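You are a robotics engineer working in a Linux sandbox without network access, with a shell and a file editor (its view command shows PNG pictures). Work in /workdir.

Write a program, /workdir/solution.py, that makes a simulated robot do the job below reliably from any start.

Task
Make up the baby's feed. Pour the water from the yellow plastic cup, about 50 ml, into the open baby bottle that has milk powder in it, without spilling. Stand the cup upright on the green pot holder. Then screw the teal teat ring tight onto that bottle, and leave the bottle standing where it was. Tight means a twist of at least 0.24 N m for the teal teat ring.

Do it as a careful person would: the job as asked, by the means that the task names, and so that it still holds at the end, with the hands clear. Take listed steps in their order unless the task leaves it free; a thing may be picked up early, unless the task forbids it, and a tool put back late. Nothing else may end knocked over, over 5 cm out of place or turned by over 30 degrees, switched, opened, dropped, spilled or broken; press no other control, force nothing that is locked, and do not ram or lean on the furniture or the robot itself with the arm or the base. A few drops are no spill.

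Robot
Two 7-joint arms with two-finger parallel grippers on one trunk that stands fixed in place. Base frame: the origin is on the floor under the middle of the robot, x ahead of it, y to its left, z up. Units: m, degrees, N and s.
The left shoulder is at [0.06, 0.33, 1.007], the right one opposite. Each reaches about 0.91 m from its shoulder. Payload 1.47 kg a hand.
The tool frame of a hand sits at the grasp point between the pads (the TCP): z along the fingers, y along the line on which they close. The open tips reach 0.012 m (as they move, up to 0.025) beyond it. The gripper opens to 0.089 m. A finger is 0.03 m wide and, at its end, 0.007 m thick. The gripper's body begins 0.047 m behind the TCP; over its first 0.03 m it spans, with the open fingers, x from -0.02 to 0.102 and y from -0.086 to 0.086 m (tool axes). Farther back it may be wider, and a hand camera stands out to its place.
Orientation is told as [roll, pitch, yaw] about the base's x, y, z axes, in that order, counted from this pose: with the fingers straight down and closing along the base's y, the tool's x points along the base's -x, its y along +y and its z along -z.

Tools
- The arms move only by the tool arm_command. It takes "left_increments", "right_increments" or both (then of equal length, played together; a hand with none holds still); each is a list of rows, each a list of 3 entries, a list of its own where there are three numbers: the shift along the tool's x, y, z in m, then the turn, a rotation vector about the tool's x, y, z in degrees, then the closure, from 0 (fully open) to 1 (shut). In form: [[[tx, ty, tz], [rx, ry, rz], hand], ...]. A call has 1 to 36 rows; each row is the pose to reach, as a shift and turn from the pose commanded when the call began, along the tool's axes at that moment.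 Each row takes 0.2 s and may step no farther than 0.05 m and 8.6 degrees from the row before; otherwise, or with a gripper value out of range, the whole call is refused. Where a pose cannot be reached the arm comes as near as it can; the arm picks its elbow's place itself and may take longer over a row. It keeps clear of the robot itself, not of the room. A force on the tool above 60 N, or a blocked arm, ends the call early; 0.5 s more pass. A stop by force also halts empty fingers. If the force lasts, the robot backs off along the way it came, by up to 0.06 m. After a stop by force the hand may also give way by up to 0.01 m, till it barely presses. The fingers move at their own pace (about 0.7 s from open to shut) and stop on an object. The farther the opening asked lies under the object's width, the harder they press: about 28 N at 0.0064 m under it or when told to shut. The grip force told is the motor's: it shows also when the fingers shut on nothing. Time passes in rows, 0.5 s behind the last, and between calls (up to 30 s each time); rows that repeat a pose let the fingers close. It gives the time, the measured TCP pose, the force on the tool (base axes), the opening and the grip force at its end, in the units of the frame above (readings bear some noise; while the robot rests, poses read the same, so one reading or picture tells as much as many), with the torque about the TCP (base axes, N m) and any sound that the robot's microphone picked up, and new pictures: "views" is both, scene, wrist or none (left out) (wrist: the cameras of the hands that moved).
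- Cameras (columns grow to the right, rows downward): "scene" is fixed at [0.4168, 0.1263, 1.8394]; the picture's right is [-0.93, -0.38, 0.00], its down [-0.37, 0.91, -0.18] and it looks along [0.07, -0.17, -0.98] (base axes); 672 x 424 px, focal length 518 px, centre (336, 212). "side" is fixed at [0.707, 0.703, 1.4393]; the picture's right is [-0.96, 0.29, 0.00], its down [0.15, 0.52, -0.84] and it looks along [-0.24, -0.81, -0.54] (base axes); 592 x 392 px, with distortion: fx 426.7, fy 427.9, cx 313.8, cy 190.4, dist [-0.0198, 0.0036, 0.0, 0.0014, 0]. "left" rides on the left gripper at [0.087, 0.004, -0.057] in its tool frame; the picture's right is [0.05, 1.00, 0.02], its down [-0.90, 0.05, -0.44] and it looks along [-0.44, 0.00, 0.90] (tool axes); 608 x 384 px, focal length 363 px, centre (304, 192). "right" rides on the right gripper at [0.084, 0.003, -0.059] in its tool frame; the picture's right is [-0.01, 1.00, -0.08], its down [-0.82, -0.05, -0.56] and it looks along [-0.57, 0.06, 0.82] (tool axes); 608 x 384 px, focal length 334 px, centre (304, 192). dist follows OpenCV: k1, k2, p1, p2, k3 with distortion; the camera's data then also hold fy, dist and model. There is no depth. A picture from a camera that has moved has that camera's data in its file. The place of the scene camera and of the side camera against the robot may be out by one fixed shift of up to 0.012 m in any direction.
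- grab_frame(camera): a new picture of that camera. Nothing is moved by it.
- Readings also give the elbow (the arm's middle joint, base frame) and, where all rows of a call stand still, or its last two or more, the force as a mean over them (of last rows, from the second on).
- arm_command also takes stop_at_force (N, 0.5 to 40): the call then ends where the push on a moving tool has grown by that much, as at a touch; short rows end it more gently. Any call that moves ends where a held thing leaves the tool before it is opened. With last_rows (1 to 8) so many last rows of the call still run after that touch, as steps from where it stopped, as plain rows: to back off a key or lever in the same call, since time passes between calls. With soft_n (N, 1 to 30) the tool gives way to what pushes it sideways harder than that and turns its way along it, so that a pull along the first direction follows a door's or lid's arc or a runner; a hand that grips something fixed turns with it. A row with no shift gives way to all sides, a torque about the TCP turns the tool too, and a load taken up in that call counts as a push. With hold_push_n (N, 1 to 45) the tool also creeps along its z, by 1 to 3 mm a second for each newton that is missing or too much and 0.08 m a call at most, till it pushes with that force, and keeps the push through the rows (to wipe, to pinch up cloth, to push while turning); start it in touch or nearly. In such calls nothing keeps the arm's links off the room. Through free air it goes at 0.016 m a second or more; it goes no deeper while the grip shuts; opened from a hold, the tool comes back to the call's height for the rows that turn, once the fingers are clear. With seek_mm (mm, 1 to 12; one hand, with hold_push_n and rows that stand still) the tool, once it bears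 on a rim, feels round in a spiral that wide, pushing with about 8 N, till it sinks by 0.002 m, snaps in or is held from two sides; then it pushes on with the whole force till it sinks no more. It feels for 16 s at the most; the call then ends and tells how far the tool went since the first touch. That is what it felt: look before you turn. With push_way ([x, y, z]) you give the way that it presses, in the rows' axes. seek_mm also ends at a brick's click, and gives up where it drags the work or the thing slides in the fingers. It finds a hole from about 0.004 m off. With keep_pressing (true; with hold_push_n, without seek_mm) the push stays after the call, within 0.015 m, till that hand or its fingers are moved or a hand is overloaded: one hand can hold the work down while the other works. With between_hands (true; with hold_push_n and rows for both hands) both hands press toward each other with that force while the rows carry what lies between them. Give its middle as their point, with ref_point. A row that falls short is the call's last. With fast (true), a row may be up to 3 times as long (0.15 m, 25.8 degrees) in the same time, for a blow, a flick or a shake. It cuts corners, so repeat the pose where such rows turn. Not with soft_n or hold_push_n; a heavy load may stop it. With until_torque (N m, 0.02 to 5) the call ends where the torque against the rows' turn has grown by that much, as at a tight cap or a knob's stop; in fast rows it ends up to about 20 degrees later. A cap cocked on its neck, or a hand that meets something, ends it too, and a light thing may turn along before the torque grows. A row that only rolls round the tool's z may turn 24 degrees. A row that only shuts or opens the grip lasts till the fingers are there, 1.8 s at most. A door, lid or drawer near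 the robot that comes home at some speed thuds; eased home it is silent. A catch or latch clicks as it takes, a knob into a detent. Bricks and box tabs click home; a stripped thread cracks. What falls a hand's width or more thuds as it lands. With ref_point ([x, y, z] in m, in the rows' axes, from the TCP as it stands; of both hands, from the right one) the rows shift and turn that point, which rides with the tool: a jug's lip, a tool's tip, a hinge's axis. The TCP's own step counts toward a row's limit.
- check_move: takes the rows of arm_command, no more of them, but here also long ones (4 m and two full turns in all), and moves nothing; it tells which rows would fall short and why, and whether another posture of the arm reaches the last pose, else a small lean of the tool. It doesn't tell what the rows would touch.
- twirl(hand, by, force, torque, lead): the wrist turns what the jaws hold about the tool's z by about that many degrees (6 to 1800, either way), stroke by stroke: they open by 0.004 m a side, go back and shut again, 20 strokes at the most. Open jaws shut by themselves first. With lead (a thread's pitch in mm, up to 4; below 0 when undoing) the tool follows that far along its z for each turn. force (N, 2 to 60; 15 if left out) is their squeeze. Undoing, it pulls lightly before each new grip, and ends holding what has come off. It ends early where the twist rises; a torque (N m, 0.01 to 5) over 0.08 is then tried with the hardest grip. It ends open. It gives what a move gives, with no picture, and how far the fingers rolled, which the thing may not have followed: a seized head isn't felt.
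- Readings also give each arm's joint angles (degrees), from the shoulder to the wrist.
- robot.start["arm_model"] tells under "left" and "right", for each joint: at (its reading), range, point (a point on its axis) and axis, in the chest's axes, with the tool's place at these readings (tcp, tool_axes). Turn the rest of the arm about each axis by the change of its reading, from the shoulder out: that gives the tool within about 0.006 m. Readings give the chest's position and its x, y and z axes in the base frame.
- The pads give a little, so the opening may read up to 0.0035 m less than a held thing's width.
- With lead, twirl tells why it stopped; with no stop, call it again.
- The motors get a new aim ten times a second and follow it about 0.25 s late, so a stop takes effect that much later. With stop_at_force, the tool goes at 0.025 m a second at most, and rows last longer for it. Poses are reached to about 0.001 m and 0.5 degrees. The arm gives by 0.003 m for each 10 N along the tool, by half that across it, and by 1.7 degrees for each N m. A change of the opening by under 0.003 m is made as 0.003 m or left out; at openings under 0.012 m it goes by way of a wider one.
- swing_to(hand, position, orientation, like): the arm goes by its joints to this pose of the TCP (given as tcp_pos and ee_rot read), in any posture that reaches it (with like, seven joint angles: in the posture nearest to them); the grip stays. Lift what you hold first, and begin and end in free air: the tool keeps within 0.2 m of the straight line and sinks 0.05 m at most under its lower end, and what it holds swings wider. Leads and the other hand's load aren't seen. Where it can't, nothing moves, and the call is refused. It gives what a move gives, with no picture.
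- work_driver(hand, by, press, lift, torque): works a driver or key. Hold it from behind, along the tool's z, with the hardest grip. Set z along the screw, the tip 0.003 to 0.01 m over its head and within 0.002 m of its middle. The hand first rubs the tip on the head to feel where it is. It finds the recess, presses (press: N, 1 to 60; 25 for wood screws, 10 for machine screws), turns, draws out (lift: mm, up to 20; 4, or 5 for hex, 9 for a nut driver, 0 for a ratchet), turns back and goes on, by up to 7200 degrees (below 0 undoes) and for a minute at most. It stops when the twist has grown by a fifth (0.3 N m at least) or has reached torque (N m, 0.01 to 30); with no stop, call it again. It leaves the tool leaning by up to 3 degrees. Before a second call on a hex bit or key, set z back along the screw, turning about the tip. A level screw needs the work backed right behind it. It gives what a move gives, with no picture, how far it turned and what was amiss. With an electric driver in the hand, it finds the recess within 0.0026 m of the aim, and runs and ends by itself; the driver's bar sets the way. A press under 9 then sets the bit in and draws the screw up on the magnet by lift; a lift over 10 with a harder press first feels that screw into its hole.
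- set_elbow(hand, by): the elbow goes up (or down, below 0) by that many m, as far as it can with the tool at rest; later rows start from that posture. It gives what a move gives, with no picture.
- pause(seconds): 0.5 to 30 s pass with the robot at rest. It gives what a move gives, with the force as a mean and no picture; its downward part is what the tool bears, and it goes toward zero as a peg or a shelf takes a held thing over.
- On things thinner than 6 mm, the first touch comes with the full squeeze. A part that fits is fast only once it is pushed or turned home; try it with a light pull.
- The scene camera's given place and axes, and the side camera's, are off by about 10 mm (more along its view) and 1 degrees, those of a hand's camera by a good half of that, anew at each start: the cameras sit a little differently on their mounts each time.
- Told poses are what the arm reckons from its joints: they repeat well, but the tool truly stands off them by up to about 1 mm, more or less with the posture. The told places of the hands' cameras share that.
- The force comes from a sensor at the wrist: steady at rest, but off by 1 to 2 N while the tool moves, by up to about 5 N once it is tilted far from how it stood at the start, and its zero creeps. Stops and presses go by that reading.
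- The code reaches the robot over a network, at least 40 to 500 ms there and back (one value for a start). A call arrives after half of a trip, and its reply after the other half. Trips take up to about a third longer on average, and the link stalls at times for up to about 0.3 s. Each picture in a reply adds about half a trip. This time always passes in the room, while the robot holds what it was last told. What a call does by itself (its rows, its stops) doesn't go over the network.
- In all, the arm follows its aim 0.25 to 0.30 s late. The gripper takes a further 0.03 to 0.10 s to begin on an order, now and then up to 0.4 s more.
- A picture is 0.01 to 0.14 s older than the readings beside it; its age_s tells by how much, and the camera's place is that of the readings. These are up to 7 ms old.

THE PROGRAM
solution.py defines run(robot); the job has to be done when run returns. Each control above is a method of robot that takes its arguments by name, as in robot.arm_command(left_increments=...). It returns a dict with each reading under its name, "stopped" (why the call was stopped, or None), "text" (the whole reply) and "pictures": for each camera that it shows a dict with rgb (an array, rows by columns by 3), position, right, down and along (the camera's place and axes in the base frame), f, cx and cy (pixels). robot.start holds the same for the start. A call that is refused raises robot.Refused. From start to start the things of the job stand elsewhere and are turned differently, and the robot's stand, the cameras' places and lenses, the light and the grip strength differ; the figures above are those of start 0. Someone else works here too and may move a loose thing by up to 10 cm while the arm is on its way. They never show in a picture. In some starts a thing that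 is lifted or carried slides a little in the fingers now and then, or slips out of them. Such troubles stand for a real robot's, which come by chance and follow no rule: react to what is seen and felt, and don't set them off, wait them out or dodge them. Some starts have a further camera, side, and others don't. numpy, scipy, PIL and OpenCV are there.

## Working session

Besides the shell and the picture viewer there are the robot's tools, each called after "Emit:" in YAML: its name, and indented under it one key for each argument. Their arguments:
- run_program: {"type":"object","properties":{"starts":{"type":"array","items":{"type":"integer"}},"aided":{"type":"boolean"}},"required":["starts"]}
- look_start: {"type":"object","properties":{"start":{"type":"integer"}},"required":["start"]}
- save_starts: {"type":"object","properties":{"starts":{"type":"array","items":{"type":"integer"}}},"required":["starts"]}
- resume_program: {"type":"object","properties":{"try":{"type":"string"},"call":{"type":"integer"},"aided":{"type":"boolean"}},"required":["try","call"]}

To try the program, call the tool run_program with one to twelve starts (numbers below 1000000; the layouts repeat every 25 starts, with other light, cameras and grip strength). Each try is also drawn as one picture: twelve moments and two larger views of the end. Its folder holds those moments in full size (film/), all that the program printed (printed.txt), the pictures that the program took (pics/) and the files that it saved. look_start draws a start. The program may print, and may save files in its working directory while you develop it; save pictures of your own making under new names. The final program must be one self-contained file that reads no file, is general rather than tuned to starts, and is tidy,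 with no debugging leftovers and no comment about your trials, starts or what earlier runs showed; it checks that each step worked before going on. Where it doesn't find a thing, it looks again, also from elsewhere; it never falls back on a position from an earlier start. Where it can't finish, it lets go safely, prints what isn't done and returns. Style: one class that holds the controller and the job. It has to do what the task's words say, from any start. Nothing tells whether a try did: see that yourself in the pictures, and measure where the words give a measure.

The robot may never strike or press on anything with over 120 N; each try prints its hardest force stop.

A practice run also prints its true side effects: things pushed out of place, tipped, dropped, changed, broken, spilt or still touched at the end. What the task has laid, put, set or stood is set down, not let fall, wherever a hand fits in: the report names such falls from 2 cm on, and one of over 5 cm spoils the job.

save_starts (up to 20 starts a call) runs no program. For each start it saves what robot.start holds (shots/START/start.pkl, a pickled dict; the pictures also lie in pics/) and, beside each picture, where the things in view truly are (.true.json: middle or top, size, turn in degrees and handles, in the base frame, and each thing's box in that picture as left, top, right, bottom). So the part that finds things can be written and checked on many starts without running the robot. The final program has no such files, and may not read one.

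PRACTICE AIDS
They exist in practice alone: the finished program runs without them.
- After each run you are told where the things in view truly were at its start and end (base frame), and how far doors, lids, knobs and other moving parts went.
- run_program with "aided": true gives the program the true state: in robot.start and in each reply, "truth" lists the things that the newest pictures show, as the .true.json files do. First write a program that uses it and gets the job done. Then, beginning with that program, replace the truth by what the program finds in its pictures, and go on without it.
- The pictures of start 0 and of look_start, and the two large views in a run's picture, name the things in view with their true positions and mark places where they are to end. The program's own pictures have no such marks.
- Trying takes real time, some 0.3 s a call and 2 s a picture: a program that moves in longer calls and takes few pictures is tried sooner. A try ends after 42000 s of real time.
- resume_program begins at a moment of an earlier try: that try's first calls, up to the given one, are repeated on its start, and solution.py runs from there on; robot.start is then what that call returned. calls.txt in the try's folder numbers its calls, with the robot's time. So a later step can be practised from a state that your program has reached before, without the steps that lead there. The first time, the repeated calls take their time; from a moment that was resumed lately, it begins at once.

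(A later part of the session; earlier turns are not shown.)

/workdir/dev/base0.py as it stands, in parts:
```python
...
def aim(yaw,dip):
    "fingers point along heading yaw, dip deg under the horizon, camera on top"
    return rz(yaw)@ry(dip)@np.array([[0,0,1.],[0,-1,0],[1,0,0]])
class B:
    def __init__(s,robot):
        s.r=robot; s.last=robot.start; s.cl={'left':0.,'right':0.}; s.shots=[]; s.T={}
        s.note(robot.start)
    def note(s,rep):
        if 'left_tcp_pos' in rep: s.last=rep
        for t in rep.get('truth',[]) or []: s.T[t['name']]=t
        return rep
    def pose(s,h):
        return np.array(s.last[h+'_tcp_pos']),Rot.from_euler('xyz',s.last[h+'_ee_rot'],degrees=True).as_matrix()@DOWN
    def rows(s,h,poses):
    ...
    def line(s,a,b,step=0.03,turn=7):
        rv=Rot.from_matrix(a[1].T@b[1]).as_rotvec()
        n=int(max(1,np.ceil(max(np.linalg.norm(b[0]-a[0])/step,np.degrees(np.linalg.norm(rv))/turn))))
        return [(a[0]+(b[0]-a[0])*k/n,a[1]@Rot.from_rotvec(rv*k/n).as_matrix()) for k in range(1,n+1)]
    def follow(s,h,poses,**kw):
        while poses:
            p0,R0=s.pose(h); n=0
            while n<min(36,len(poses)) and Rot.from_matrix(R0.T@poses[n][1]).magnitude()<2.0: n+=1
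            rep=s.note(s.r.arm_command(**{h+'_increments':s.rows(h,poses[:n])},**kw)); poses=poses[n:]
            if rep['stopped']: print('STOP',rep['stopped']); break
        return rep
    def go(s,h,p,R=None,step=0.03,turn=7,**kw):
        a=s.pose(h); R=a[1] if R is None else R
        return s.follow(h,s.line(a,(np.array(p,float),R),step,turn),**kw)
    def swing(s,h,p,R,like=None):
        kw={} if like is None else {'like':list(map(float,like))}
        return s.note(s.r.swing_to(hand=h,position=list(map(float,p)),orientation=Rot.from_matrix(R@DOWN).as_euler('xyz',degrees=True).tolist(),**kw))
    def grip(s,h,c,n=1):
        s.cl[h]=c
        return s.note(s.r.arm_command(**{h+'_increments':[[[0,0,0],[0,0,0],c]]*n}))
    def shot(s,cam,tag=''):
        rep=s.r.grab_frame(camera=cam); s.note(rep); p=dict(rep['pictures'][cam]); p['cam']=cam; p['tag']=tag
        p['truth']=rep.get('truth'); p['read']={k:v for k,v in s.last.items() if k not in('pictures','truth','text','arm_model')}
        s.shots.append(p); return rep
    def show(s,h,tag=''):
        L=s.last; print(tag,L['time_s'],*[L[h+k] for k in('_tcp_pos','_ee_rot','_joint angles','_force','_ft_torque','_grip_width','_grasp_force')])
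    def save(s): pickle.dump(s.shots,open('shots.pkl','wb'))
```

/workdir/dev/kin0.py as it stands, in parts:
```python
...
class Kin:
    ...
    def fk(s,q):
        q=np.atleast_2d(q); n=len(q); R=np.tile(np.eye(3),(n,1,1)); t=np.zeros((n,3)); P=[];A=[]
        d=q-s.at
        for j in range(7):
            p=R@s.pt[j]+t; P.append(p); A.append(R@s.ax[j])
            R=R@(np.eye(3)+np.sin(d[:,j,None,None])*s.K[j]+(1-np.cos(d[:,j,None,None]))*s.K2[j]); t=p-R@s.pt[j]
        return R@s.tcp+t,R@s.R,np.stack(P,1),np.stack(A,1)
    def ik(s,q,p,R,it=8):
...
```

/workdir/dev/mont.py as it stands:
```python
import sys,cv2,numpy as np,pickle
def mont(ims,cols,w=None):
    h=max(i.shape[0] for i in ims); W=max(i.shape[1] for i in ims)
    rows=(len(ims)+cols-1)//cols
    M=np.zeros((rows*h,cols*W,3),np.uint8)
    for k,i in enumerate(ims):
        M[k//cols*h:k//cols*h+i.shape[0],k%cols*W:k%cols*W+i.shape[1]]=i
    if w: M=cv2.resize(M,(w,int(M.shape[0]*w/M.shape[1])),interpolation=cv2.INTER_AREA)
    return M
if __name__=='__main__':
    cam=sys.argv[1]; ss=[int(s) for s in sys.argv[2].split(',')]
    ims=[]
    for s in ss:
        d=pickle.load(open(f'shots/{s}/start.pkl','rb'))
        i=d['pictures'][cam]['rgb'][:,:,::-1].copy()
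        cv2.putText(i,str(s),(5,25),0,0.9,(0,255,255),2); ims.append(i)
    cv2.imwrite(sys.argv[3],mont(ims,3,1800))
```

```bash
cd /workdir && head -36 runs/004_start0/printed.txt | cut -c1-190 | sed "s/, {'centre': \[0.619.*//"; cat > dev/crops.py <<'E'
import sys; sys.path.insert(0,'dev')
from mont import mont
import cv2,pickle,numpy as np
def proj(p,X):
    d=np.asarray(X)-p['position']; z=d@p['along']
    return np.stack([p['cx']+p['f']*(d@p['right'])/z,p['cy']+p.get('fy',p['f'])*(d@p['down'])/z],-1)
def crop(p,X,w,h,k=1):
    u,v=proj(p,X); M=np.array([[k,0,(w/2-u)*k],[0,k,(h/2-v)*k]])
    i=cv2.warpAffine(p['rgb'][:,:,::-1],M,(int(w*k),int(h*k)),flags=cv2.INTER_CUBIC); cv2.putText(i,str(p.get('tag')),(5,20),0,0.7,(0,0,255),2); return i
E
python3 -c "
import sys; sys.path.insert(0,'dev')
from crops import *
S=pickle.load(open('runs/004_start0/shots.pkl','rb'))
ims=[crop(p,[0.619,-0.03,0.925],220,260,1.3) for p in S if p['cam']=='right'][:12]
cv2.imwrite('dev/m1.png',mont(ims,6))
L=[p for p in S if p['cam']=='left']
cv2.imwrite('dev/m2.png',mont([L[i]['rgb'][:,:,::-1] for i in (0,1,3,4,9,15)],3,1500))
"
```

```text
 3.2 [0.5002, -0.4005, 1.2004] [-0.2, 19.8, 179.9] [-23.6, -18.8, 9.7, 103.6, 8.2, 75.8, -14.6] [0.2, 0.2, 0.2] [-0.02, 0.04, 0.0] 0.0887 0.0
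 6.7 [0.4434, -0.0818, 1.0599] [-0.3, 65.0, 132.7] [45.3, -5.5, 1.8, 144.6, 0.2, -24.2, -0.1] [-0.2, -0.2, 0.5] [0.02, 0.06, 0.03] 0.0887 0.0
 8.3 [0.4448, -0.0808, 0.9395] [-0.3, 65.1, 132.8] [44.7, 15.1, 2.4, 146.8, 0.6, -47.0, -1.0] [-0.2, 0.4, 0.3] [-0.02, 0.04, -0.03] 0.0887 0.1
 9.7 [0.4801, -0.1211, 0.9138] [-0.4, 64.9, 132.7] [45.1, 25.9, 2.5, 135.0, 1.2, -45.8, -1.8] [-0.9, 0.5, 1.7] [0.0, 0.03, 0.0] 0.0887 0.0
 11.3 [0.48, -0.1209, 0.9132] [-0.6, 64.9, 132.6] [45.1, 25.9, 2.4, 135.0, 1.3, -45.8, -1.9] [-0.5, 0.4, 0.7] [-0.03, 0.0, -0.02] 0.0683 24.2
 [{'centre': [0.483, -0.124, 0.904], 'yaw': 179.0, 'tilt': 0, 'foot_top_z': [0.854, 0.954]}
 13.0 [0.48, -0.1209, 0.9132] [-0.6, 64.9, 132.6] [45.1, 25.9, 2.4, 135.0, 1.3, -45.8, -1.9] [-0.5, 0.4, 0.3] [-0.02, 0.02, -0.03] 0.0683 24.6
 [{'centre': [0.484, -0.124, 1.024], 'yaw': 179.0, 'tilt': 0, 'foot_top_z': [0.974, 1.075]}
 16.2 [0.4818, -0.1203, 1.034] [-0.5, 64.9, 132.6] [44.1, 7.2, 3.2, 134.6, 1.3, -26.7, -1.6] [-0.4, 0.3, -0.8] [-0.02, 0.03, -0.02] 0.0683 25.1
 17.6 [0.5822, -0.0741, 1.0254] [0.7, 65.0, 140.7] [32.5, 15.3, 2.7, 125.2, -9.8, -25.6, 6.5] [-0.6, 0.0, -0.8] [-0.01, 0.02, 0.01] 0.0683 24.9
 20.4 [0.5813, -0.0745, 0.9678] [73.8, 31.4, -159.5] [-2.3, 38.7, 29.0, 116.9, -48.3, -44.1, 65.4] [-0.5, 0.5, -0.6] [0.04, 0.03, 0.0] 0.0683 24.8
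 25.1 [0.63, -0.1535, 0.9919] [0.1, 79.9, -85.0] [-46.2, 48.9, 56.1, 93.7, 44.2, 69.5, -115.8] [0.2, -0.2, -0.2] [-0.01, 0.02, 0.06] 0.0887 0.1
60 28.6 [0.5818, -0.0754, 0.9704] [76.0, 27.0, -158.5] [-4.2, 40.5, 30.9, 115.8, -50.5, -44.5, 69.9] [-0.6, 0.4, -0.6] [0.04, 0.03, 0.0] 0.0683 24.4
 [{'centre': [0.58, -0.085, 0.966], 'yaw': 168.0, 'tilt': 60, 'foot_top_z': [0.896, 1.036]}
64 32.1 [0.5819, -0.0738, 0.9727] [78.4, 23.3, -157.5] [-5.7, 42.1, 32.3, 115.1, -51.8, -45.8, 73.0] [-0.3, 0.4, -0.4] [0.04, 0.05, -0.04] 0.0683 24.3
 [{'centre': [0.58, -0.083, 0.969], 'yaw': 164.0, 'tilt': 64, 'foot_top_z': [0.901, 1.037]}
68 35.6 [0.5818, -0.0736, 0.9756] [80.5, 19.7, -156.7] [-6.8, 43.7, 33.6, 114.6, -52.7, -46.9, 75.9] [-0.8, 0.1, -0.3] [0.07, 0.05, 0.05] 0.0683 24.5
 [{'centre': [0.58, -0.083, 0.972], 'yaw': 161.0, 'tilt': 68, 'foot_top_z': [0.906, 1.039]}
71 39.1 [0.5837, -0.0724, 0.977] [81.5, 17.3, -156.3] [-7.7, 44.7, 34.5, 113.8, -53.8, -47.1, 78.3] [-0.4, 0.2, -0.2] [0.08, 0.06, -0.01] 0.0683 24.7
 [{'centre': [0.582, -0.082, 0.974], 'yaw': 159.0, 'tilt': 71, 'foot_top_z': [0.909, 1.039]}
74 42.6 [0.5837, -0.0712, 0.9795] [83.1, 14.6, -155.8] [-8.5, 45.8, 35.4, 113.5, -54.3, -48.1, 80.3] [-0.5, 0.2, -0.2] [0.06, 0.05, 0.01] 0.0683 24.5
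 [{'centre': [0.582, -0.081, 0.977], 'yaw': 156.0, 'tilt': 74, 'foot_top_z': [0.914, 1.041]}
77 46.1 [0.5852, -0.0711, 0.9823] [84.3, 11.9, -155.5] [-9.3, 46.9, 36.4, 112.9, -54.9, -48.6, 82.5] [-0.4, 0.4, -0.3] [0.03, 0.04, -0.03] 0.0683 24.9
 [{'centre': [0.583, -0.081, 0.98], 'yaw': 153.0, 'tilt': 77, 'foot_top_z': [0.919, 1.042]}
80 49.6 [0.5857, -0.0693, 0.9843] [85.9, 9.1, -155.5] [-10.3, 48.4, 37.4, 112.1, -56.3, -49.3, 85.1] [-0.3, 0.1, -0.1] [0.05, 0.05, -0.03] 0.0683 24.2
 [{'centre': [0.583, -0.08, 0.983], 'yaw': 150.0, 'tilt': 80, 'foot_top_z': [0.923, 1.042]}
83 53.1 [0.5871, -0.0685, 0.9869] [87.2, 6.2, -155.3] [-11.0, 49.6, 38.3, 111.5, -56.8, -49.9, 87.3] [-0.5, 0.4, 0.0] [0.05, 0.06, 0.0] 0.0683 23.5
 [{'centre': [0.584, -0.079, 0.986], 'yaw': 147.0, 'tilt': 83, 'foot_top_z': [0.929, 1.043]}
86 56.6 [0.588, -0.0669, 0.9892] [88.2, 3.5, -154.9] [-11.6, 50.3, 39.1, 111.5, -56.5, -50.4, 89.1] [-0.4, 0.1, 0.2] [0.07, 0.06, -0.01] 0.0683 24.0
 [{'centre': [0.586, -0.077, 0.989], 'yaw': 144.0, 'tilt': 86, 'foot_top_z': [0.934, 1.044]}
90 60.1 [0.5893, -0.0655, 0.9915] [89.9, -0.1, -154.9] [-12.4, 52.0, 40.2, 110.9, -57.1, -51.4, 91.7] [-0.6, 0.3, 0.2] [0.06, 0.07, 0.01] 0.0683 24.1
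 [{'centre': [0.587, -0.076, 0.992], 'yaw': 140.0, 'tilt': 90, 'foot_top_z': [0.94, 1.044]}
95 63.7 [0.5912, -0.0622, 0.9955] [92.2, -4.4, -155.1] [-13.4, 54.0, 41.5, 110.1, -58.0, -52.6, 94.9] [-0.3, 0.4, 0.4] [0.09, 0.08, -0.04] 0.0683 23.8
 [{'centre': [0.589, -0.072, 0.996], 'yaw': 135.0, 'tilt': 95, 'foot_top_z': [0.941, 1.052]}
105 67.2 [0.5964, -0.0572, 1.001] [96.6, -13.5, -155.8] [-14.8, 58.1, 44.1, 108.5, -58.7, -54.7, 101.0] [-0.2, 0.2, 0.3] [0.08, 0.08, -0.04] 0.0683 24.1
 [{'centre': [0.594, -0.067, 1.003], 'yaw': 125.0, 'tilt': 105, 'foot_top_z': [0.941, 1.066]}
```

View /workdir/dev/m1.png

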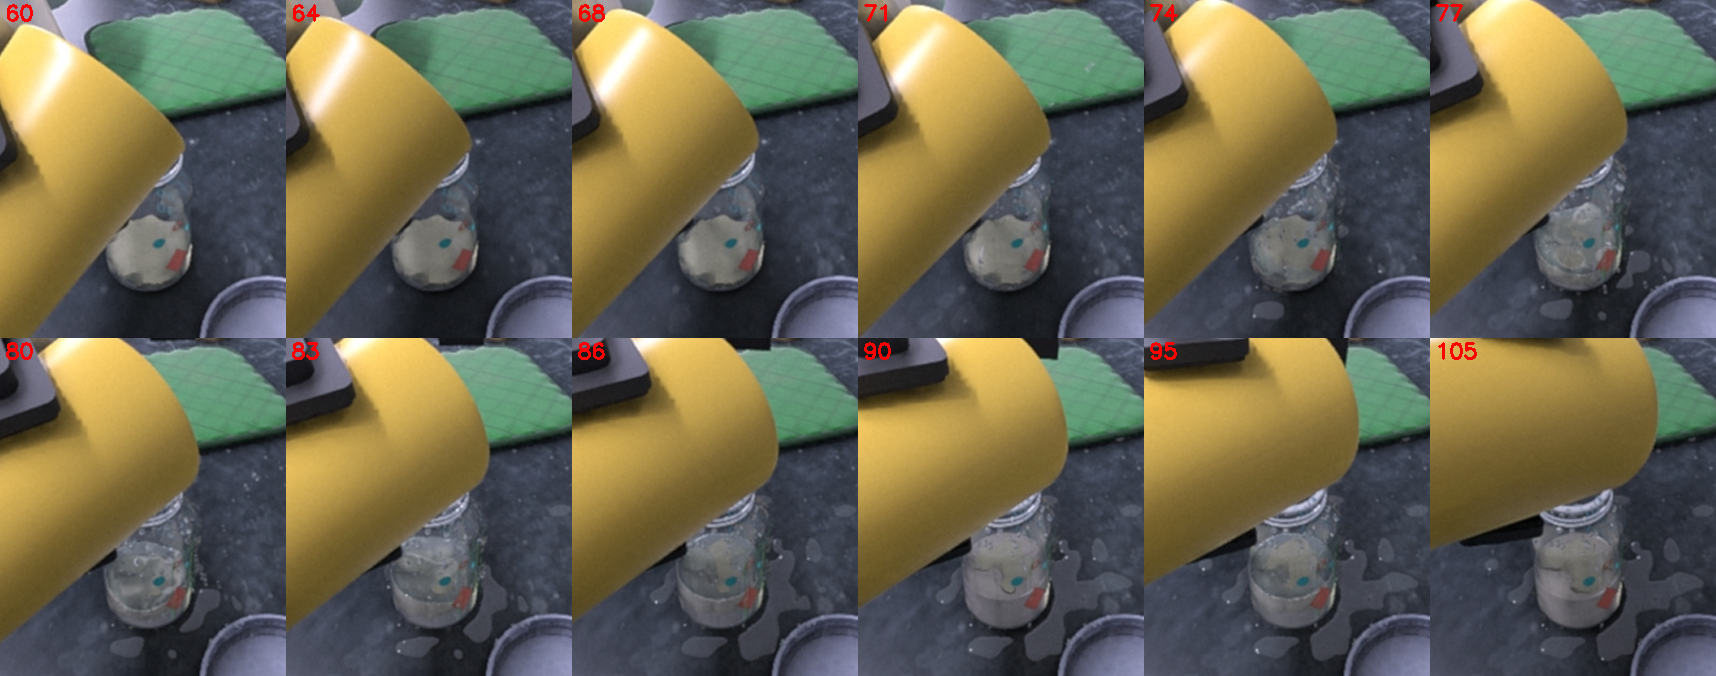

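View /workdir/dev/m2.png

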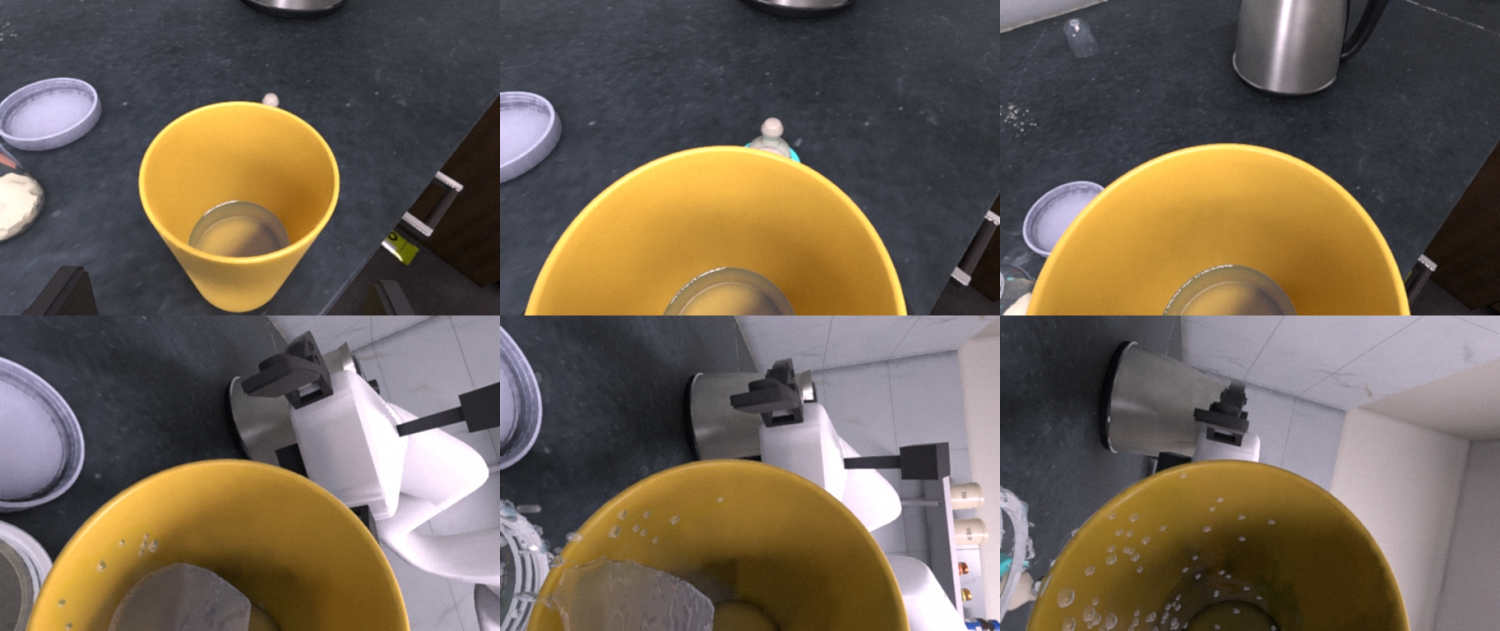

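```bash
cd /workdir && cat > dev/t2.py <<'E'
import sys; sys.path.insert(0,'dev')
from base0 import *; from kin0 import *
np.set_printoptions(precision=0,suppress=True,linewidth=200)
st=pickle.load(open('shots/0/start.pkl','rb')); k=Kin(st,'left')
rng=np.random.default_rng(0)
for yaw in (-30,-60,-80):
    q=rng.uniform(k.lim[:,0],k.lim[:,1],(200,7)); q[:,:4]=np.radians([20,20,0,100])+rng.normal(0,.4,(200,4))
    t=time.time(); q,e=k.ik(q,np.array([0.619,-0.03,0.9]),aim(yaw,0),40); t=time.time()-t
    p,R,P,A=k.fk(q); ok=(e<1e-3)&(P[:,5,2]>0.92)
    m=np.minimum(q-k.lim[:,0],k.lim[:,1]-q).min(1)
    print(yaw,t,ok.sum())
    for i in np.where(ok)[0][:6]: print(np.degrees(q[i]),P[i,5]*1000,P[i,3]*1000)
E
python3 dev/t2.py
```

```text
-30 0.053795814514160156 19
[-35.  72.  71. 122. 168.  57. 121.] [438. 150. 939.] [ 323.  450. 1079.]
[  86.   46.  -53.  122. -167.   56. -152.] [387.  62. 967.] [ 118.  101. 1189.]
[-34.  72.  70. 122. 168.  57. 121.] [438. 150. 940.] [ 322.  449. 1082.]
[-25.  54.  60. 123. 173.  60. 139.] [430. 137. 957.] [ 307.  396. 1159.]
[  82.   42.  -49.  122. -168.   57. -156.] [390.  67. 969.] [ 131.  116. 1202.]
[-27.  56.  62. 122. 172.  60. 136.] [431. 139. 955.] [ 310.  405. 1150.]
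-60 0.04249072074890137 71
[  10.   33.   12.  116.  134.   63. -163.] [477. 173. 973.] [ 258.  284. 1224.]
[ -15.   41.   40.  114.  128.   51. -173.] [488. 179. 975.] [ 284.  355. 1201.]
[  14.   33.    8.  117.  135.   64. -162.] [475. 172. 972.] [ 254.  274. 1226.]
[  13.   33.    9.  117.  135.   64. -162.] [476. 172. 972.] [ 256.  277. 1225.]
[ -16.   42.   42.  114.  127.   50. -174.] [489. 180. 976.] [ 286.  360. 1199.]
[  19.   32.    2.  117.  136.   66. -160.] [473. 171. 971.] [ 249.  261. 1226.]
-80 0.04532146453857422 57
[  25.   41.  -12.  105.  115.   82. -145.] [533. 205. 962.] [ 273.  243. 1196.]
[  14.   40.    1.  104.  110.   76. -147.] [535. 206. 964.] [ 282.  274. 1197.]
[  23.   41.  -10.  105.  114.   81. -145.] [534. 206. 963.] [ 275.  249. 1196.]
[  14.   40.    1.  104.  110.   76. -147.] [536. 206. 964.] [ 282.  274. 1197.]
[  13.   40.    2.  104.  110.   75. -147.] [536. 206. 964.] [ 283.  277. 1197.]
[  14.   40.    1.  104.  110.   76. -147.] [536. 206. 964.] [ 282.  274. 1197.]
```

```bash
cd /workdir && python3 - <<'E'
s=open('dev/base0.py').read()
s=s.replace("        s.note(robot.start)\n","        s.note(robot.start); s.cmd={h:s.meas(h) for h in s.cl}\n")
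s=s.replace("    def pose(s,h):\n","    def pose(s,h): return s.cmd[h]\n    def meas(s,h):\n")
s=s.replace("**kw)); poses=poses[n:]","**kw)); s.cmd[h]=poses[n-1]; poses=poses[n:]")
s=s.replace("print('STOP',rep['stopped']); break","print('STOP',rep['stopped']); s.cmd[h]=s.meas(h); break")
s=s.replace("        kw={} if like","        s.cmd[h]=(np.array(p,float),R)\n        kw={} if like")
s+='''
    def foot(s,n): t=s.T[n]; return np.array([*t['centre'][:2],t['foot_top_z'][0]])
    def tr(s,*names): print('   ',[(n,[v for k,v in s.T[n].items() if k not in('box','name','size')]) for n in names])
    def extra(s,rep): print({k:v for k,v in rep.items() if not k.startswith(('left_','right_','chest','text','truth','pictures'))})
Z=np.array([0,0,1.])
'''
open('dev/base0.py','w').write(s)
E
cat > dev/e3.py <<'E'
def run(robot):
    b=B(robot)
    bo,cu,ri,pot=[b.foot(n) for n in('baby bottle','plastic cup','teal teat ring','pot holder')]
    b.swing('left',[0.50,0.25,1.15],aim(0,90),[0,-20,0,60,0,70,0]); b.show('left')
    b.swing('right',[0.50,-0.15,1.23],aim(90,-30),[0,0,0,90,120,90,-170]); b.show('right')
    b.shot('right','g1'); b.go('left',b.pose('left')[0],aim(90,90)); b.shot('right','g2'); b.grip('left',0.48); b.shot('right','g3'); b.grip('left',0)
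    b.go('left',b.pose('left')[0],aim(0,90))
    b.go('left',b.pose('left')[0],aim(-90,90)); b.shot('right','g4')
    b.swing('right',[0.45,-0.3,1.2],aim(0,90),[0,-20,0,60,0,70,0])
    h='left'; R=aim(-70,0); g=bo+Z*0.047-R[:,2]*0.004
    b.swing(h,g-R[:,2]*0.13+Z*0.12,R,[14,33,8,117,135,64,-162]); b.show(h); b.shot(h)
    b.go(h,g-R[:,2]*0.13+Z*0.03); b.shot(h); b.go(h,g-R[:,2]*0.07+Z*0.02); b.shot(h)
    b.go(h,g+Z*0.02); b.go(h,g,stop_at_force=5); b.show(h); b.shot('side'); b.shot(h)
    b.grip(h,1); b.show(h); b.shot(h); b.tr('baby bottle')
    h='right'; R=aim(-60,90)
    b.go(h,ri+Z*0.14,R); b.shot(h); b.go(h,ri+Z*0.027); b.shot(h); b.grip(h,1); b.show(h); b.shot(h); b.tr('teal teat ring')
    b.go(h,ri+Z*0.16); b.shot(h); b.tr('teal teat ring'); bo=b.foot('baby bottle')
    b.go(h,bo+Z*0.16); b.go(h,bo+Z*0.128); b.show(h); b.shot(h); b.shot('left'); b.shot('side'); b.tr('teal teat ring','baby bottle')
    b.extra(b.go(h,bo+Z*0.10,stop_at_force=4)); b.show(h); b.show('left'); b.shot('left'); b.tr('teal teat ring','baby bottle')
    b.save()
E
cat dev/base0.py dev/e3.py > solution.py
```

```text
(no output)
```

Emit:
run_program:
  starts: [0]
  aided: true

```text
start 0: the program crashed; ended at 4 s after 2 calls; force stops 0; side effects: none; picture: runs/005_start0/film.png
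truly, at the start (base frame, m): plastic cup middle [0.481, -0.121, 0.904], turned 179.0 degrees; baby bottle middle [0.619, -0.03, 0.9], turned 118.0 degrees; pot holder middle [0.645, 0.214, 0.86], turned 109.0 degrees; teal teat ring middle [0.537, -0.205, 0.881], turned -100.0 degrees
truly, at the end (base frame, m): plastic cup middle [0.481, -0.121, 0.904], turned 179.0 degrees; baby bottle middle [0.619, -0.03, 0.9], turned 118.0 degrees; pot holder middle [0.645, 0.214, 0.86], turned 109.0 degrees; teal teat ring middle [0.537, -0.205, 0.881], turned -100.0 degrees; lemon peel middle [0.659, 0.51, 0.872], turned -88.0 degrees; onion end middle [0.583, 0.543, 0.872], turned -43.0 degrees; chopping board middle [0.645, 0.545, 0.86], turned -112.0 degrees
 3.7 [0.4999, 0.2501, 1.1501] [-0.2, 0.0, 179.9] [13.0, -3.8, -2.5, 91.0, -0.3, 92.8, 10.4] [-0.3, 0.5, -0.1] [-0.07, -0.03, 0.0] 0.0887 0.0
Traceback (most recent call last):
  File "solution.py", line 61, in run
    b.swing('right',[0.50,-0.15,1.23],aim(90,-30),[0,0,0,90,120,90,-170]); b.show('right')
    ~~~~~~~^^^^^^^^^^^^^^^^^^^^^^^^^^^^^^^^^^^^^^^^^^^^^^^^^^^^^^^^^^^^^^
  File "solution.py", line 41, in swing
    return s.note(s.r.swing_to(hand=h,position=list(map(float,p)),orientation=Rot.from_matrix(R@DOWN).as_euler('xyz',degrees=True).tolist(),**kw))
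                  ~~~~~~~~~~~~^^^^^^^^^^^^^^^^^^^^^^^^^^^^^^^^^^^^^^^^^^^^^^^^^^^^^^^^^^^^^^^^^^^^^^^^^^^^^^^^^^^^^^^^^^^^^^^^^^^^^^^^^^^^^^^^^^^
Refused: it found no way there; nothing moved
```

```bash
cd /workdir && python3 - <<'E'
s=open('dev/base0.py').read()
s=s.replace("Z=np.array([0,0,1.])\n","")
s+='''    def near(s,h,p,R,seed):
        k=Kin(s.r.start,h); rng=np.random.default_rng(0); seed=np.radians(seed)
        q,e=k.ik(seed+rng.normal(0,.4,(60,7)),np.array(p),R,40); q=q[e<1e-3]; q=q[np.argmin(np.linalg.norm(q-seed,axis=1))]
        q0=np.radians(s.last[h+'_joint angles']); n=int(np.ceil(np.abs(q-q0).max()/1.5))
        for i in range(1,n+1):
            qi=q0+(q-q0)*i/n; pp,RR,_,_=k.fk(qi)
            s.swing(h,*((pp[0],RR[0]) if i<n else (p,R)),np.degrees(qi)); print('  want',np.degrees(qi).round(1).tolist()); s.show(h)
Z=np.array([0,0,1.])
'''
open('dev/base0.py','w').write(s)
s=open('dev/e3.py').read()
s=s.replace("b.swing('right',[0.50,-0.15,1.23],aim(90,-30),[0,0,0,90,120,90,-170])","b.near('right',[0.50,-0.05,1.23],aim(90,-30),[-40,20,30,100,80,90,-100])").replace('b.swing(','b.near(')
open('dev/e3.py','w').write(s)
E
cat dev/kin0.py dev/base0.py dev/e3.py > solution.py
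```

```text
(no output)
```

Emit:
run_program:
  starts: [0]
  aided: true

```text
start 0: the program crashed; ended at 7 s after 4 calls; force stops 0; side effects: none; picture: runs/006_start0/film.png
truly, at the start (base frame, m): plastic cup middle [0.481, -0.121, 0.904], turned 179.0 degrees; baby bottle middle [0.619, -0.03, 0.9], turned 118.0 degrees; pot holder middle [0.645, 0.214, 0.86], turned 109.0 degrees; teal teat ring middle [0.537, -0.205, 0.881], turned -100.0 degrees
truly, at the end (base frame, m): plastic cup middle [0.481, -0.121, 0.904], turned 179.0 degrees; baby bottle middle [0.619, -0.03, 0.9], turned 118.0 degrees; pot holder middle [0.645, 0.214, 0.86], turned 109.0 degrees; lemon peel middle [0.659, 0.51, 0.872], turned -88.0 degrees; onion end middle [0.583, 0.543, 0.872], turned -43.0 degrees; teal teat ring middle [0.537, -0.205, 0.881], turned -100.0 degrees; chopping board middle [0.645, 0.545, 0.86], turned -112.0 degrees
  want [40.8, -11.1, -13.6, 87.2, -5.2, 102.3, -64.1]
 2.3 [0.424, 0.1779, 1.2151] [-2.2, -1.8, 89.8] [39.7, -10.9, -12.7, 87.1, -5.1, 102.4, -64.2] [-0.1, 0.0, 0.1] [-0.01, -0.03, -0.01] 0.0887 0.0
  want [3.5, -3.9, 6.4, 91.1, 0.4, 92.8, 10.0]
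 4.5 [0.5006, 0.2504, 1.1501] [0.0, -0.1, -179.7] [12.6, -3.6, -2.2, 90.8, -0.1, 92.9, 10.6] [-0.2, 0.1, 0.1] [-0.01, -0.02, 0.0] 0.0887 0.0
 4.5 [0.5006, 0.2504, 1.1501] [0.0, -0.1, -179.7] [12.6, -3.6, -2.2, 90.8, -0.1, 92.9, 10.6] [-0.2, 0.1, 0.1] [-0.01, -0.02, 0.0] 0.0887 0.0
  want [17.6, -16.0, 6.9, 117.4, 50.9, 102.4, -132.4]
 6.6 [0.2586, -0.0164, 1.1402] [23.2, 50.2, -12.4] [18.7, -16.0, 6.0, 117.5, 50.6, 102.0, -132.2] [-0.2, -0.2, -0.2] [0.04, -0.01, -0.02] 0.0887 0.0
Traceback (most recent call last):
  File "solution.py", line 93, in run
    b.near('right',[0.50,-0.05,1.23],aim(90,-30),[-40,20,30,100,80,90,-100]); b.show('right')
    ~~~~~~^^^^^^^^^^^^^^^^^^^^^^^^^^^^^^^^^^^^^^^^^^^^^^^^^^^^^^^^^^^^^^^^^^
  File "solution.py", line 87, in near
    s.swing(h,*((pp[0],RR[0]) if i<n else (p,R)),np.degrees(qi)); print('  want',np.degrees(qi).round(1).tolist()); s.show(h)
    ~~~~~~~^^^^^^^^^^^^^^^^^^^^^^^^^^^^^^^^^^^^^^^^^^^^^^^^^^^^^
  File "solution.py", line 66, in swing
    return s.note(s.r.swing_to(hand=h,position=list(map(float,p)),orientation=Rot.from_matrix(R@DOWN).as_euler('xyz',degrees=True).tolist(),**kw))
                  ~~~~~~~~~~~~^^^^^^^^^^^^^^^^^^^^^^^^^^^^^^^^^^^^^^^^^^^^^^^^^^^^^^^^^^^^^^^^^^^^^^^^^^^^^^^^^^^^^^^^^^^^^^^^^^^^^^^^^^^^^^^^^^^
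Refused: it found no way there; nothing moved
```

```bash
cd /workdir && cat > dev/t2.py <<'E'
import sys; sys.path.insert(0,'dev')
from base0 import *; from kin0 import *
np.set_printoptions(precision=0,suppress=True,linewidth=200)
st=pickle.load(open('shots/0/start.pkl','rb')); k=Kin(st,'right')
rng=np.random.default_rng(0); seed=np.radians([-40,20,30,100,80,90,-100])
q,e=k.ik(seed+rng.normal(0,.4,(60,7)),np.array([0.50,-0.05,1.23]),aim(90,-30),40); q=q[e<1e-3]; q=q[np.argmin(np.linalg.norm(q-seed,axis=1))]
q0=np.radians([18.7, -16.0, 6.0, 117.5, 50.6, 102.0, -132.2])
Q=np.linspace(q0,q,6); p,R,P,A=k.fk(Q)
for i in range(6): print(np.degrees(Q[i]),p[i]*1000,P[i,5]*1000,P[i,3]*1000)
E
python3 dev/t2.py
```

```text
[  19.  -16.    6.  118.   51.  102. -132.] [ 259.  -17. 1140.] [ 349. -189. 1310.] [  29. -335. 1303.]
[   9.  -12.   13.  119.   64.  102. -131.] [ 283.   10. 1151.] [ 374. -197. 1277.] [  47. -320. 1304.]
[  -2.   -8.   19.  121.   77.  102. -130.] [ 322.   24. 1168.] [ 397. -212. 1242.] [  67. -313. 1304.]
[ -12.   -4.   26.  122.   90.  102. -129.] [ 374.   21. 1189.] [ 417. -233. 1208.] [  88. -312. 1303.]
[ -22.   -1.   33.  124.  103.  102. -128.] [ 436.   -3. 1211.] [ 431. -259. 1176.] [ 108. -319. 1300.]
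[ -32.    3.   39.  126.  116.  102. -127.] [ 500.  -50. 1230.] [ 440. -287. 1147.] [ 126. -332. 1297.]
```

```bash
cd /workdir && cat > dev/e4.py <<'E'
def run(robot):
    b=B(robot); np.set_printoptions(precision=0,suppress=True,linewidth=200)
    b.swing('left',[0.40,0.45,1.25],aim(0,90),[0,-20,0,60,0,70,0])
    h='right'; k=Kin(robot.start,h); rng=np.random.default_rng(1)
    n=0
    while n<45:
        q0=np.radians(b.last[h+'_joint angles'])
        q=np.radians(rng.uniform([-40,-40,-60,60,-170,-60,-170],[60,40,60,140,170,110,170]))
        if n%3: q=q0+(q-q0)*0.4
        if n==0: q=np.radians([18.7, -16.0, 6.0, 117.5, 50.6, 102.0, -132.2])
        if n==1: q=np.radians([-32,3,39,126,116,102,-127])
        p,R,P,A=k.fk(np.linspace(q0,q,20))
        if p[:,2].min()<1.12 or p[:,0].max()>0.8 or p[-1,2]>1.45 or p[:,1].max()>0.1 or p[-1,2]<1.2 and n>1: continue
        n+=1; u=p[-1]-p[0]; t=np.clip((p-p[0])@u/(u@u),0,1); dev=np.linalg.norm(p-p[0]-t[:,None]*u,axis=1).max(); sink=min(p[0,2],p[-1,2])-p[:,2].min()
        qm=q0
        for pp,RR in b.line((p[0],R[0]),(p[-1],R[-1]),0.02,4): qm,e=k.ik(qm,pp,RR,3)
        t0=b.last['time_s']
        try:
            b.swing(h,p[-1],R[-1],np.degrees(q)); print(np.degrees(q),'dev %.2f sink %.2f'%(dev,sink),'got-like',b.last[h+'_joint angles']-np.degrees(q),'minnorm-like',np.degrees(qm[0]-q)[[0,2,4]],'t %.1f'%(b.last['time_s']-t0),b.last['stopped'])
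        except robot.Refused as e: print(np.degrees(q),'dev %.2f sink %.2f'%(dev,sink),e,p[-1]*1000,R[-1][:,2]*100)
E
cat dev/kin0.py dev/base0.py dev/e4.py > solution.py
```

```text
(no output)
```

Emit:
run_program:
  starts: [0]
  aided: true

```text
start 0: the program ran to its end; ended at 113 s after 46 calls; force stops 0; side effects: none; picture: runs/007_start0/film.png
truly, at the start (base frame, m): plastic cup middle [0.481, -0.121, 0.904], turned 179.0 degrees; baby bottle middle [0.619, -0.03, 0.9], turned 118.0 degrees; pot holder middle [0.645, 0.214, 0.86], turned 109.0 degrees; teal teat ring middle [0.537, -0.205, 0.881], turned -100.0 degrees
truly, at the end (base frame, m): plastic cup middle [0.481, -0.121, 0.904], turned 179.0 degrees; baby bottle middle [0.619, -0.03, 0.9], turned 118.0 degrees; pot holder middle [0.645, 0.214, 0.86], turned 109.0 degrees; kettle lid middle [0.721, -0.459, 1.038], turned to -0.0 degrees (shut 0.0, open 80.0); electric kettle middle [0.705, -0.481, 0.95], turned -125.0 degrees; onion end middle [0.583, 0.543, 0.872], turned -43.0 degrees
truly, parts that move: kettle lid turns from 0 (shut) to 80 (open) degrees: -0 at the start, -0 to -0 on the way, -0 at the end; timer dial turns from 0 (shut) to 355 (open) degrees: 0 at the start, 0 to 0 on the way, 0 at the end
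 22.] t 1.6 None
[  -6.   15.  -34.   88.  -39.  -20. -158.] dev 0.06 sink 0.00 got-like [ 0.  0. -0.  0.  1. -0. -1.] minnorm-like [119. -76. 100.] t 4.3 None
[ 11.  24. -33.  82. -44. -30. -75.] dev 0.02 sink 0.00 got-like [-1. -0.  1. -0. -0.  0. -0.] minnorm-like [-31.  47.  20.] t 2.3 None
[ -1.  22. -36.  80. -55.  -1.   0.] dev 0.02 sink 0.00 got-like [ 0.  0. -0.  0.  1. -0. -1.] minnorm-like [ 18. -16.  72.] t 2.3 None
[ 10. -32.   2. 123. 170.  21. -69.] dev 0.04 sink 0.00 got-like [-4. -0.  3. -0. -2.  0.  4.] minnorm-like [-8.  6. -3.] t 5.4 None
[  2. -27. -16. 112. 142.   4.   8.] dev 0.02 sink 0.00 got-like [-2. -0.  1.  1. -2.  1.  2.] minnorm-like [ 19. -17.  28.] t 2.3 None
[ 13. -26.  -2. 118. 143. -10.  50.] dev 0.01 sink 0.00 got-like [ 0. -0. -1. -0.  2.  0. -2.] minnorm-like [ 1. -4. 18.] t 1.6 None
[ -29.   -4.  -47.  103.   42.   39. -146.] dev 0.16 sink 0.00 got-like [ 2.  0. -2. -0. -0.  0.  0.] minnorm-like [ 97. -54. 108.] t 4.6 None
[  1. -11. -15. 106.  66.  27. -94.] dev 0.08 sink 0.00 got-like [ 1. -0. -0. -0. -1. -0.  0.] minnorm-like [-4.  4.  1.] t 1.8 None
[ 22. -20. -26. 119.  96.   2.   8.] dev 0.01 sink 0.00 got-like [ 0.  0. -0. -0.  1.  0. -1.] minnorm-like [-17.  13.   2.] t 2.8 None
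[ -13.   31.   49.   62. -167.   -4.  147.] dev 0.11 sink 0.00 got-like [-129.  -60.   93.   16.  116.  -29.  -77.] minnorm-like [ 22. -25. 303.] t 5.0 None
[-69. -19.  74. 102. -45. -30.  31.] dev 0.04 sink 0.00 got-like [ 3.  2. -0.  1.  2.  1. -4.] minnorm-like [18. -6. 19.] t 2.2 None
[-27.  -1.  25. 116.  -2. -37.  62.] dev 0.05 sink 0.00 got-like [-4. -0.  4.  0. -0.  0.  0.] minnorm-like [-41.  39.  -2.] t 2.6 None
[-18. -14. -45.  98.  64.  -2. 145.] dev 0.12 sink 0.00 got-like [-2.  1.  2. -0.  1.  1. -0.] minnorm-like [ 10.  -9. -36.] t 3.2 None
[  6. -14. -48. 107.   4.  -2.  98.] dev 0.02 sink 0.00 got-like [-1.  1.  2. -0.  5. -0. -4.] minnorm-like [-8.  9. 19.] t 2.7 None
[ 27. -15. -29. 108.  30. -11.  69.] dev 0.03 sink 0.00 got-like [ -3.   0.  -1.   2. -18.  -0.  18.] minnorm-like [ -2.  -3. -26.] t 1.4 None
[  -8.   29.  -11.   72. -166.   49.  -91.] dev 0.11 sink 0.06 got-like [ 1.  0. -2. -0.  1. -0.  0.] minnorm-like [ 12. -63. 214.] t 4.3 None
[ 18.   8. -17.  99. -97.  68. -16.] dev 0.03 sink 0.00 got-like [-3. -0.  4.  0. -0.  1.  0.] minnorm-like [-24.  26.  -3.] t 2.3 None
[   6.   12.  -15.  108. -120.   82.  -49.] dev 0.00 sink 0.00 it found no way there; nothing moved [ 628. -607. 1238.] [ 24. -88.  40.]
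```

```bash
cd /workdir && cat $(ls -d runs/* | tail -1)/printed.txt | tr -s ' ' | sed 's/\. / /g' | head -32
```

```text
[ 19 -16 6 118 51 102 -132.] dev 0.03 sink 0.00 got-like [-0 -0 0 0 0 -0 0.] minnorm-like [ 54 -44 -11.] t 2.2 None
[ -32 3 39 126 116 102 -127.] dev 0.05 sink 0.00 it found no way there; nothing moved [ 498 -51 1228.] [-0 87 49.]
[ 1 -10 23 108 43 39 -56.] dev 0.04 sink 0.01 got-like [ 2 0 -2 0 -0 -0 0.] minnorm-like [ 2 -1 -0.] t 2.4 None
[ -2 18 18 94 125 47 105.] dev 0.03 sink 0.00 got-like [-2 0 2 0 0 -1 -0.] minnorm-like [ 41 -47 9.] t 3.9 None
[-14 1 2 91 50 43 127.] dev 0.01 sink 0.00 got-like [ 0 -0 -0 0 0 -0 -0.] minnorm-like [-2 2 -0.] t 2.4 None
[-21 0 -13 83 31 55 48.] dev 0.01 sink 0.00 got-like [-3 0 3 -0 -0 0 -0.] minnorm-like [-4 4 -0.] t 2.3 None
[-28 19 -37 91 -91 83 -37.] dev 0.15 sink 0.12 got-like [ 0 0 -0 0 0 0 -0.] minnorm-like [-66 -40 75.] t 3.2 None
[-12 -4 -23 110 -84 77 -30.] dev 0.02 sink 0.00 got-like [ 1 -0 -1 -0 -0 -0 -0.] minnorm-like [ 2 -2 -0.] t 2.0 None
[ -8 -3 -32 97 -42 48 21.] dev 0.03 sink 0.02 got-like [-5 0 4 0 1 -0 -0.] minnorm-like [-5 5 0.] t 1.8 None
[-21 14 8 73 154 -34 4.] dev 0.19 sink 0.00 got-like [-1 -0 1 0 -1 0 1.] minnorm-like [ 7 -17 -184.] t 5.4 None
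[-19 2 -14 92 112 -3 -61.] dev 0.01 sink 0.00 got-like [-9 -0 9 0 -2 0 2.] minnorm-like [-76 80 18.] t 2.1 None
[-15 7 -19 91 1 -20 -74.] dev 0.06 sink 0.00 got-like [-1 0 1 0 1 -0 -2.] minnorm-like [ 50 -61 124.] t 3.1 None
[-32 -18 9 124 -79 -12 110.] dev 0.04 sink 0.00 got-like [ 0 -0 -0 0 2 -0 -2.] minnorm-like [ 43 -13 167.] t 4.4 None
[ -5 -23 20 126 -90 11 24.] dev 0.02 sink 0.00 got-like [ 0 0 -0 -0 -0 1 1.] minnorm-like [-63 31 -2.] t 2.5 None
[ -9 -14 13 115 -49 -2 52.] dev 0.01 sink 0.00 got-like [ 0 0 -0 -0 -0 -0 0.] minnorm-like [ 7 -6 -7.] t 1.6 None
[ 22 -0 -56 127 -152 81 106.] dev 0.14 sink 0.11 it found no way there; nothing moved [ 492 -742 1254.] [ 29 -74 61.]
[ 16 -3 -9 107 -38 17 15.] dev 0.01 sink 0.00 got-like [-12 0 12 0 2 -0 -1.] minnorm-like [-8 8 1.] t 1.6 None
[ 13 -11 -5 106 -31 -5 72.] dev 0.01 sink 0.00 got-like [-3 0 3 0 2 -0 -1.] minnorm-like [-13 16 32.] t 1.9 None
[ -36 -33 -35 139 77 88 -153.] dev 0.17 sink 0.09 it found no way there; nothing moved [ 352 -549 1220.] [90 44 9.]
[ 17 -9 -5 110 -44 7 10.] dev 0.00 sink 0.00 got-like [-2 0 2 0 -1 -0 1.] minnorm-like [ 14 -13 -6.] t 2.0 None
[ 9 -4 -19 99 -38 13 47.] dev 0.01 sink 0.00 got-like [-8 0 8 0 2 -0 -2.] minnorm-like [-9 8 2.] t 1.5 None
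[-32 -15 -29 120 -48 -45 -44.] dev 0.06 sink 0.00 got-like [-114 -12 86 -7 3 -24 35.] minnorm-like [ 54 -20 -127.] t 3.7 None
[-90 -9 25 114 -22 -5 26.] dev 0.08 sink 0.00 got-like [ 0 -0 -0 0 1 0 -0.] minnorm-like [ 12 -13 -19.] t 2.0 None
[-52 -3 15 106 13 -5 30.] dev 0.01 sink 0.00 got-like [-2 -0 2 0 1 -0 -1.] minnorm-like [-3 3 1.] t 1.6 None
[-33 -34 -49 127 6 -38 8.] dev 0.09 sink 0.00 got-like [ 0 -0 -0 0 -0 -0 -0.] minnorm-like [-7 1 -8.] t 2.0 None
[-14 -21 -44 114 54 -21 6.] dev 0.02 sink 0.00 got-like [-2 1 1 0 -1 0 1.] minnorm-like [-12 6 -19.] t 1.8 None
[ 12 -21 -15 108 71 -12 10.] dev 0.07 sink 0.00 got-like [ -1 -0 -0 3 -12 -0 12.] minnorm-like [-29 21 22.] t 1.6 None
[ -6 15 -34 88 -39 -20 -158.] dev 0.06 sink 0.00 got-like [ 0 0 -0 0 1 -0 -1.] minnorm-like [119 -76 100.] t 4.3 None
[ 11 24 -33 82 -44 -30 -75.] dev 0.02 sink 0.00 got-like [-1 -0 1 -0 -0 0 -0.] minnorm-like [-31 47 20.] t 2.3 None
[ -1 22 -36 80 -55 -1 0.] dev 0.02 sink 0.00 got-like [ 0 0 -0 0 1 -0 -1.] minnorm-like [ 18 -16 72.] t 2.3 None
[ 10 -32 2 123 170 21 -69.] dev 0.04 sink 0.00 got-like [-4 -0 3 -0 -2 0 4.] minnorm-like [-8 6 -3.] t 5.4 None
[ 2 -27 -16 112 142 4 8.] dev 0.02 sink 0.00 got-like [-2 -0 1 1 -2 1 2.] minnorm-like [ 19 -17 28.] t 2.3 None
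```

```bash
cd /workdir && sed -i "s/\[0.50,-0.05,1.23\],aim(90,-30),\[-40,20,30,100,80,90,-100\]/[0.50,-0.05,1.29],aim(90,-5),[-40,20,30,100,80,90,-100]/" dev/e3.py && cat dev/kin0.py dev/base0.py dev/e3.py > solution.py
```

```text
(no output)
```

Emit:
run_program:
  starts: [0]
  aided: true

```text
start 0: the program ran to its end; ended at 48 s after 43 calls; force stops 0; side effects: bottle is still touched; bottle/cap is still touched; picture: runs/008_start0/film.png
truly, at the start (base frame, m): plastic cup middle [0.481, -0.121, 0.904], turned 179.0 degrees; baby bottle middle [0.619, -0.03, 0.9], turned 118.0 degrees; pot holder middle [0.645, 0.214, 0.86], turned 109.0 degrees; teal teat ring middle [0.537, -0.205, 0.881], turned -100.0 degrees
truly, at the end (base frame, m): plastic cup middle [0.481, -0.121, 0.904], turned 179.0 degrees; baby bottle middle [0.619, -0.031, 0.9], turned 119.0 degrees; pot holder middle [0.645, 0.214, 0.86], turned 109.0 degrees; teal teat ring middle [0.62, -0.031, 0.966], turned -101.0 degrees; jar lid middle [0.689, -0.093, 0.861], turned -32.0 degrees; milk powder jar middle [0.788, 0.002, 0.901], turned -38.0 degrees; measuring scoop middle [0.803, 0.016, 0.894], turned -129.0 degrees; baby bottle hood middle [0.982, -0.248, 0.879], turned -91.0 degrees; kettle lid middle [0.721, -0.459, 1.038], turned to -0.0 degrees (shut 0.0, open 80.0)
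truly, parts that move: kettle lid turns from 0 (shut) to 80 (open) degrees: -0 at the start, -0 to -0 on the way, -0 at the end; right middle cupboard door turns from 0 (shut) to 92 (open) degrees: 0 at the start, 0 to 0 on the way, 0 at the end
); b.show(h); b.shot(h)
  want [4.2, 9.6, -1.5, 129.3, 107.7, 75.5, -141.1]
 28.0 [0.5731, 0.0965, 1.0207] [159.2, 89.9, -91.0] [3.7, 9.8, -1.1, 129.2, 107.5, 75.8, -141.1] [-0.6, 0.3, 0.6] [0.05, 0.05, 0.01] 0.0887 0.1
 28.0 [0.5731, 0.0965, 1.0207] [159.2, 89.9, -91.0] [3.7, 9.8, -1.1, 129.2, 107.5, 75.8, -141.1] [-0.6, 0.3, 0.6] [0.05, 0.05, 0.01] 0.0887 0.1
STOP stopped in row 1 (left hand): the force on the tool changed by as much as was asked; the commanded pose now lies on the row's line, as far along as the tool got
 33.5 [0.6177, -0.0264, 0.9086] [8.7, 89.8, 118.7] [12.4, 34.3, 5.5, 112.3, 120.8, 68.1, -153.4] [-1.0, 0.6, 2.3] [0.24, 0.12, 0.04] 0.0887 0.0
 35.6 [0.6176, -0.0263, 0.9089] [-29.7, 90.0, 80.4] [12.4, 34.3, 5.5, 112.3, 120.9, 68.2, -153.6] [-0.6, 0.3, 0.6] [0.07, 0.05, 0.0] 0.0493 27.0
    [('baby bottle', [[0.619, -0.031, 0.9], 118.0, 0, [0.854, 0.946]])]
 41.3 [0.5381, -0.2054, 0.8805] [-0.3, 0.0, 119.8] [2.8, 10.4, 12.2, 119.5, -2.8, 50.0, 76.8] [0.0, 0.3, 0.2] [-0.03, -0.01, -0.01] 0.0449 28.0
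    [('teal teat ring', [[0.538, -0.205, 0.881], -101.0, 0, [0.854, 0.908]])]
    [('teal teat ring', [[0.537, -0.205, 1.014], -101.0, 0, [0.987, 1.041]])]
 46.2 [0.6202, -0.0318, 0.9822] [-0.4, 0.1, 119.8] [18.1, 34.4, 15.3, 68.0, -8.8, 78.4, 92.9] [-0.2, 0.1, 0.0] [-0.01, -0.03, 0.0] 0.0449 28.0
    [('teal teat ring', [[0.62, -0.031, 0.982], -101.0, 0, [0.955, 1.009]]), ('baby bottle', [[0.619, -0.031, 0.9], 118.0, 0, [0.854, 0.946]])]
STOP stopped in row 1 (right hand): the force on the tool changed by as much as was asked; the commanded pose now lies on the row's line, as far along as the tool got
{'stopped': "stopped in row 1 (right hand): the force on the tool changed by as much as was asked; the commanded pose now lies on the row's line, as far along as the tool got", 'time_s': 48.1, "right joints allow a turn about the tool's z of": [90.0, -290.0], 'stopped in row 1 (right hand)': "the force on the tool changed by as much as was asked; the commanded pose now lies on the row's line, as far along as the tool got"}
 48.1 [0.6199, -0.0316, 0.9658] [-0.2, 0.0, 119.8] [18.0, 34.5, 15.1, 70.4, -8.7, 76.0, 92.9] [-0.6, 0.1, 0.5] [0.0, 0.04, 0.0] 0.0449 27.8
 48.1 [0.618, -0.0263, 0.9089] [-45.6, 89.9, 64.5] [12.4, 34.3, 5.5, 112.3, 120.9, 68.2, -153.6] [0.1, 0.0, 0.7] [0.11, 0.07, 0.04] 0.0493 26.7
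    [('teal teat ring', [[0.62, -0.031, 0.966], -101.0, 0, [0.939, 0.993]]), ('baby bottle', [[0.619, -0.031, 0.9], 119.0, 1, [0.854, 0.946]])]
```

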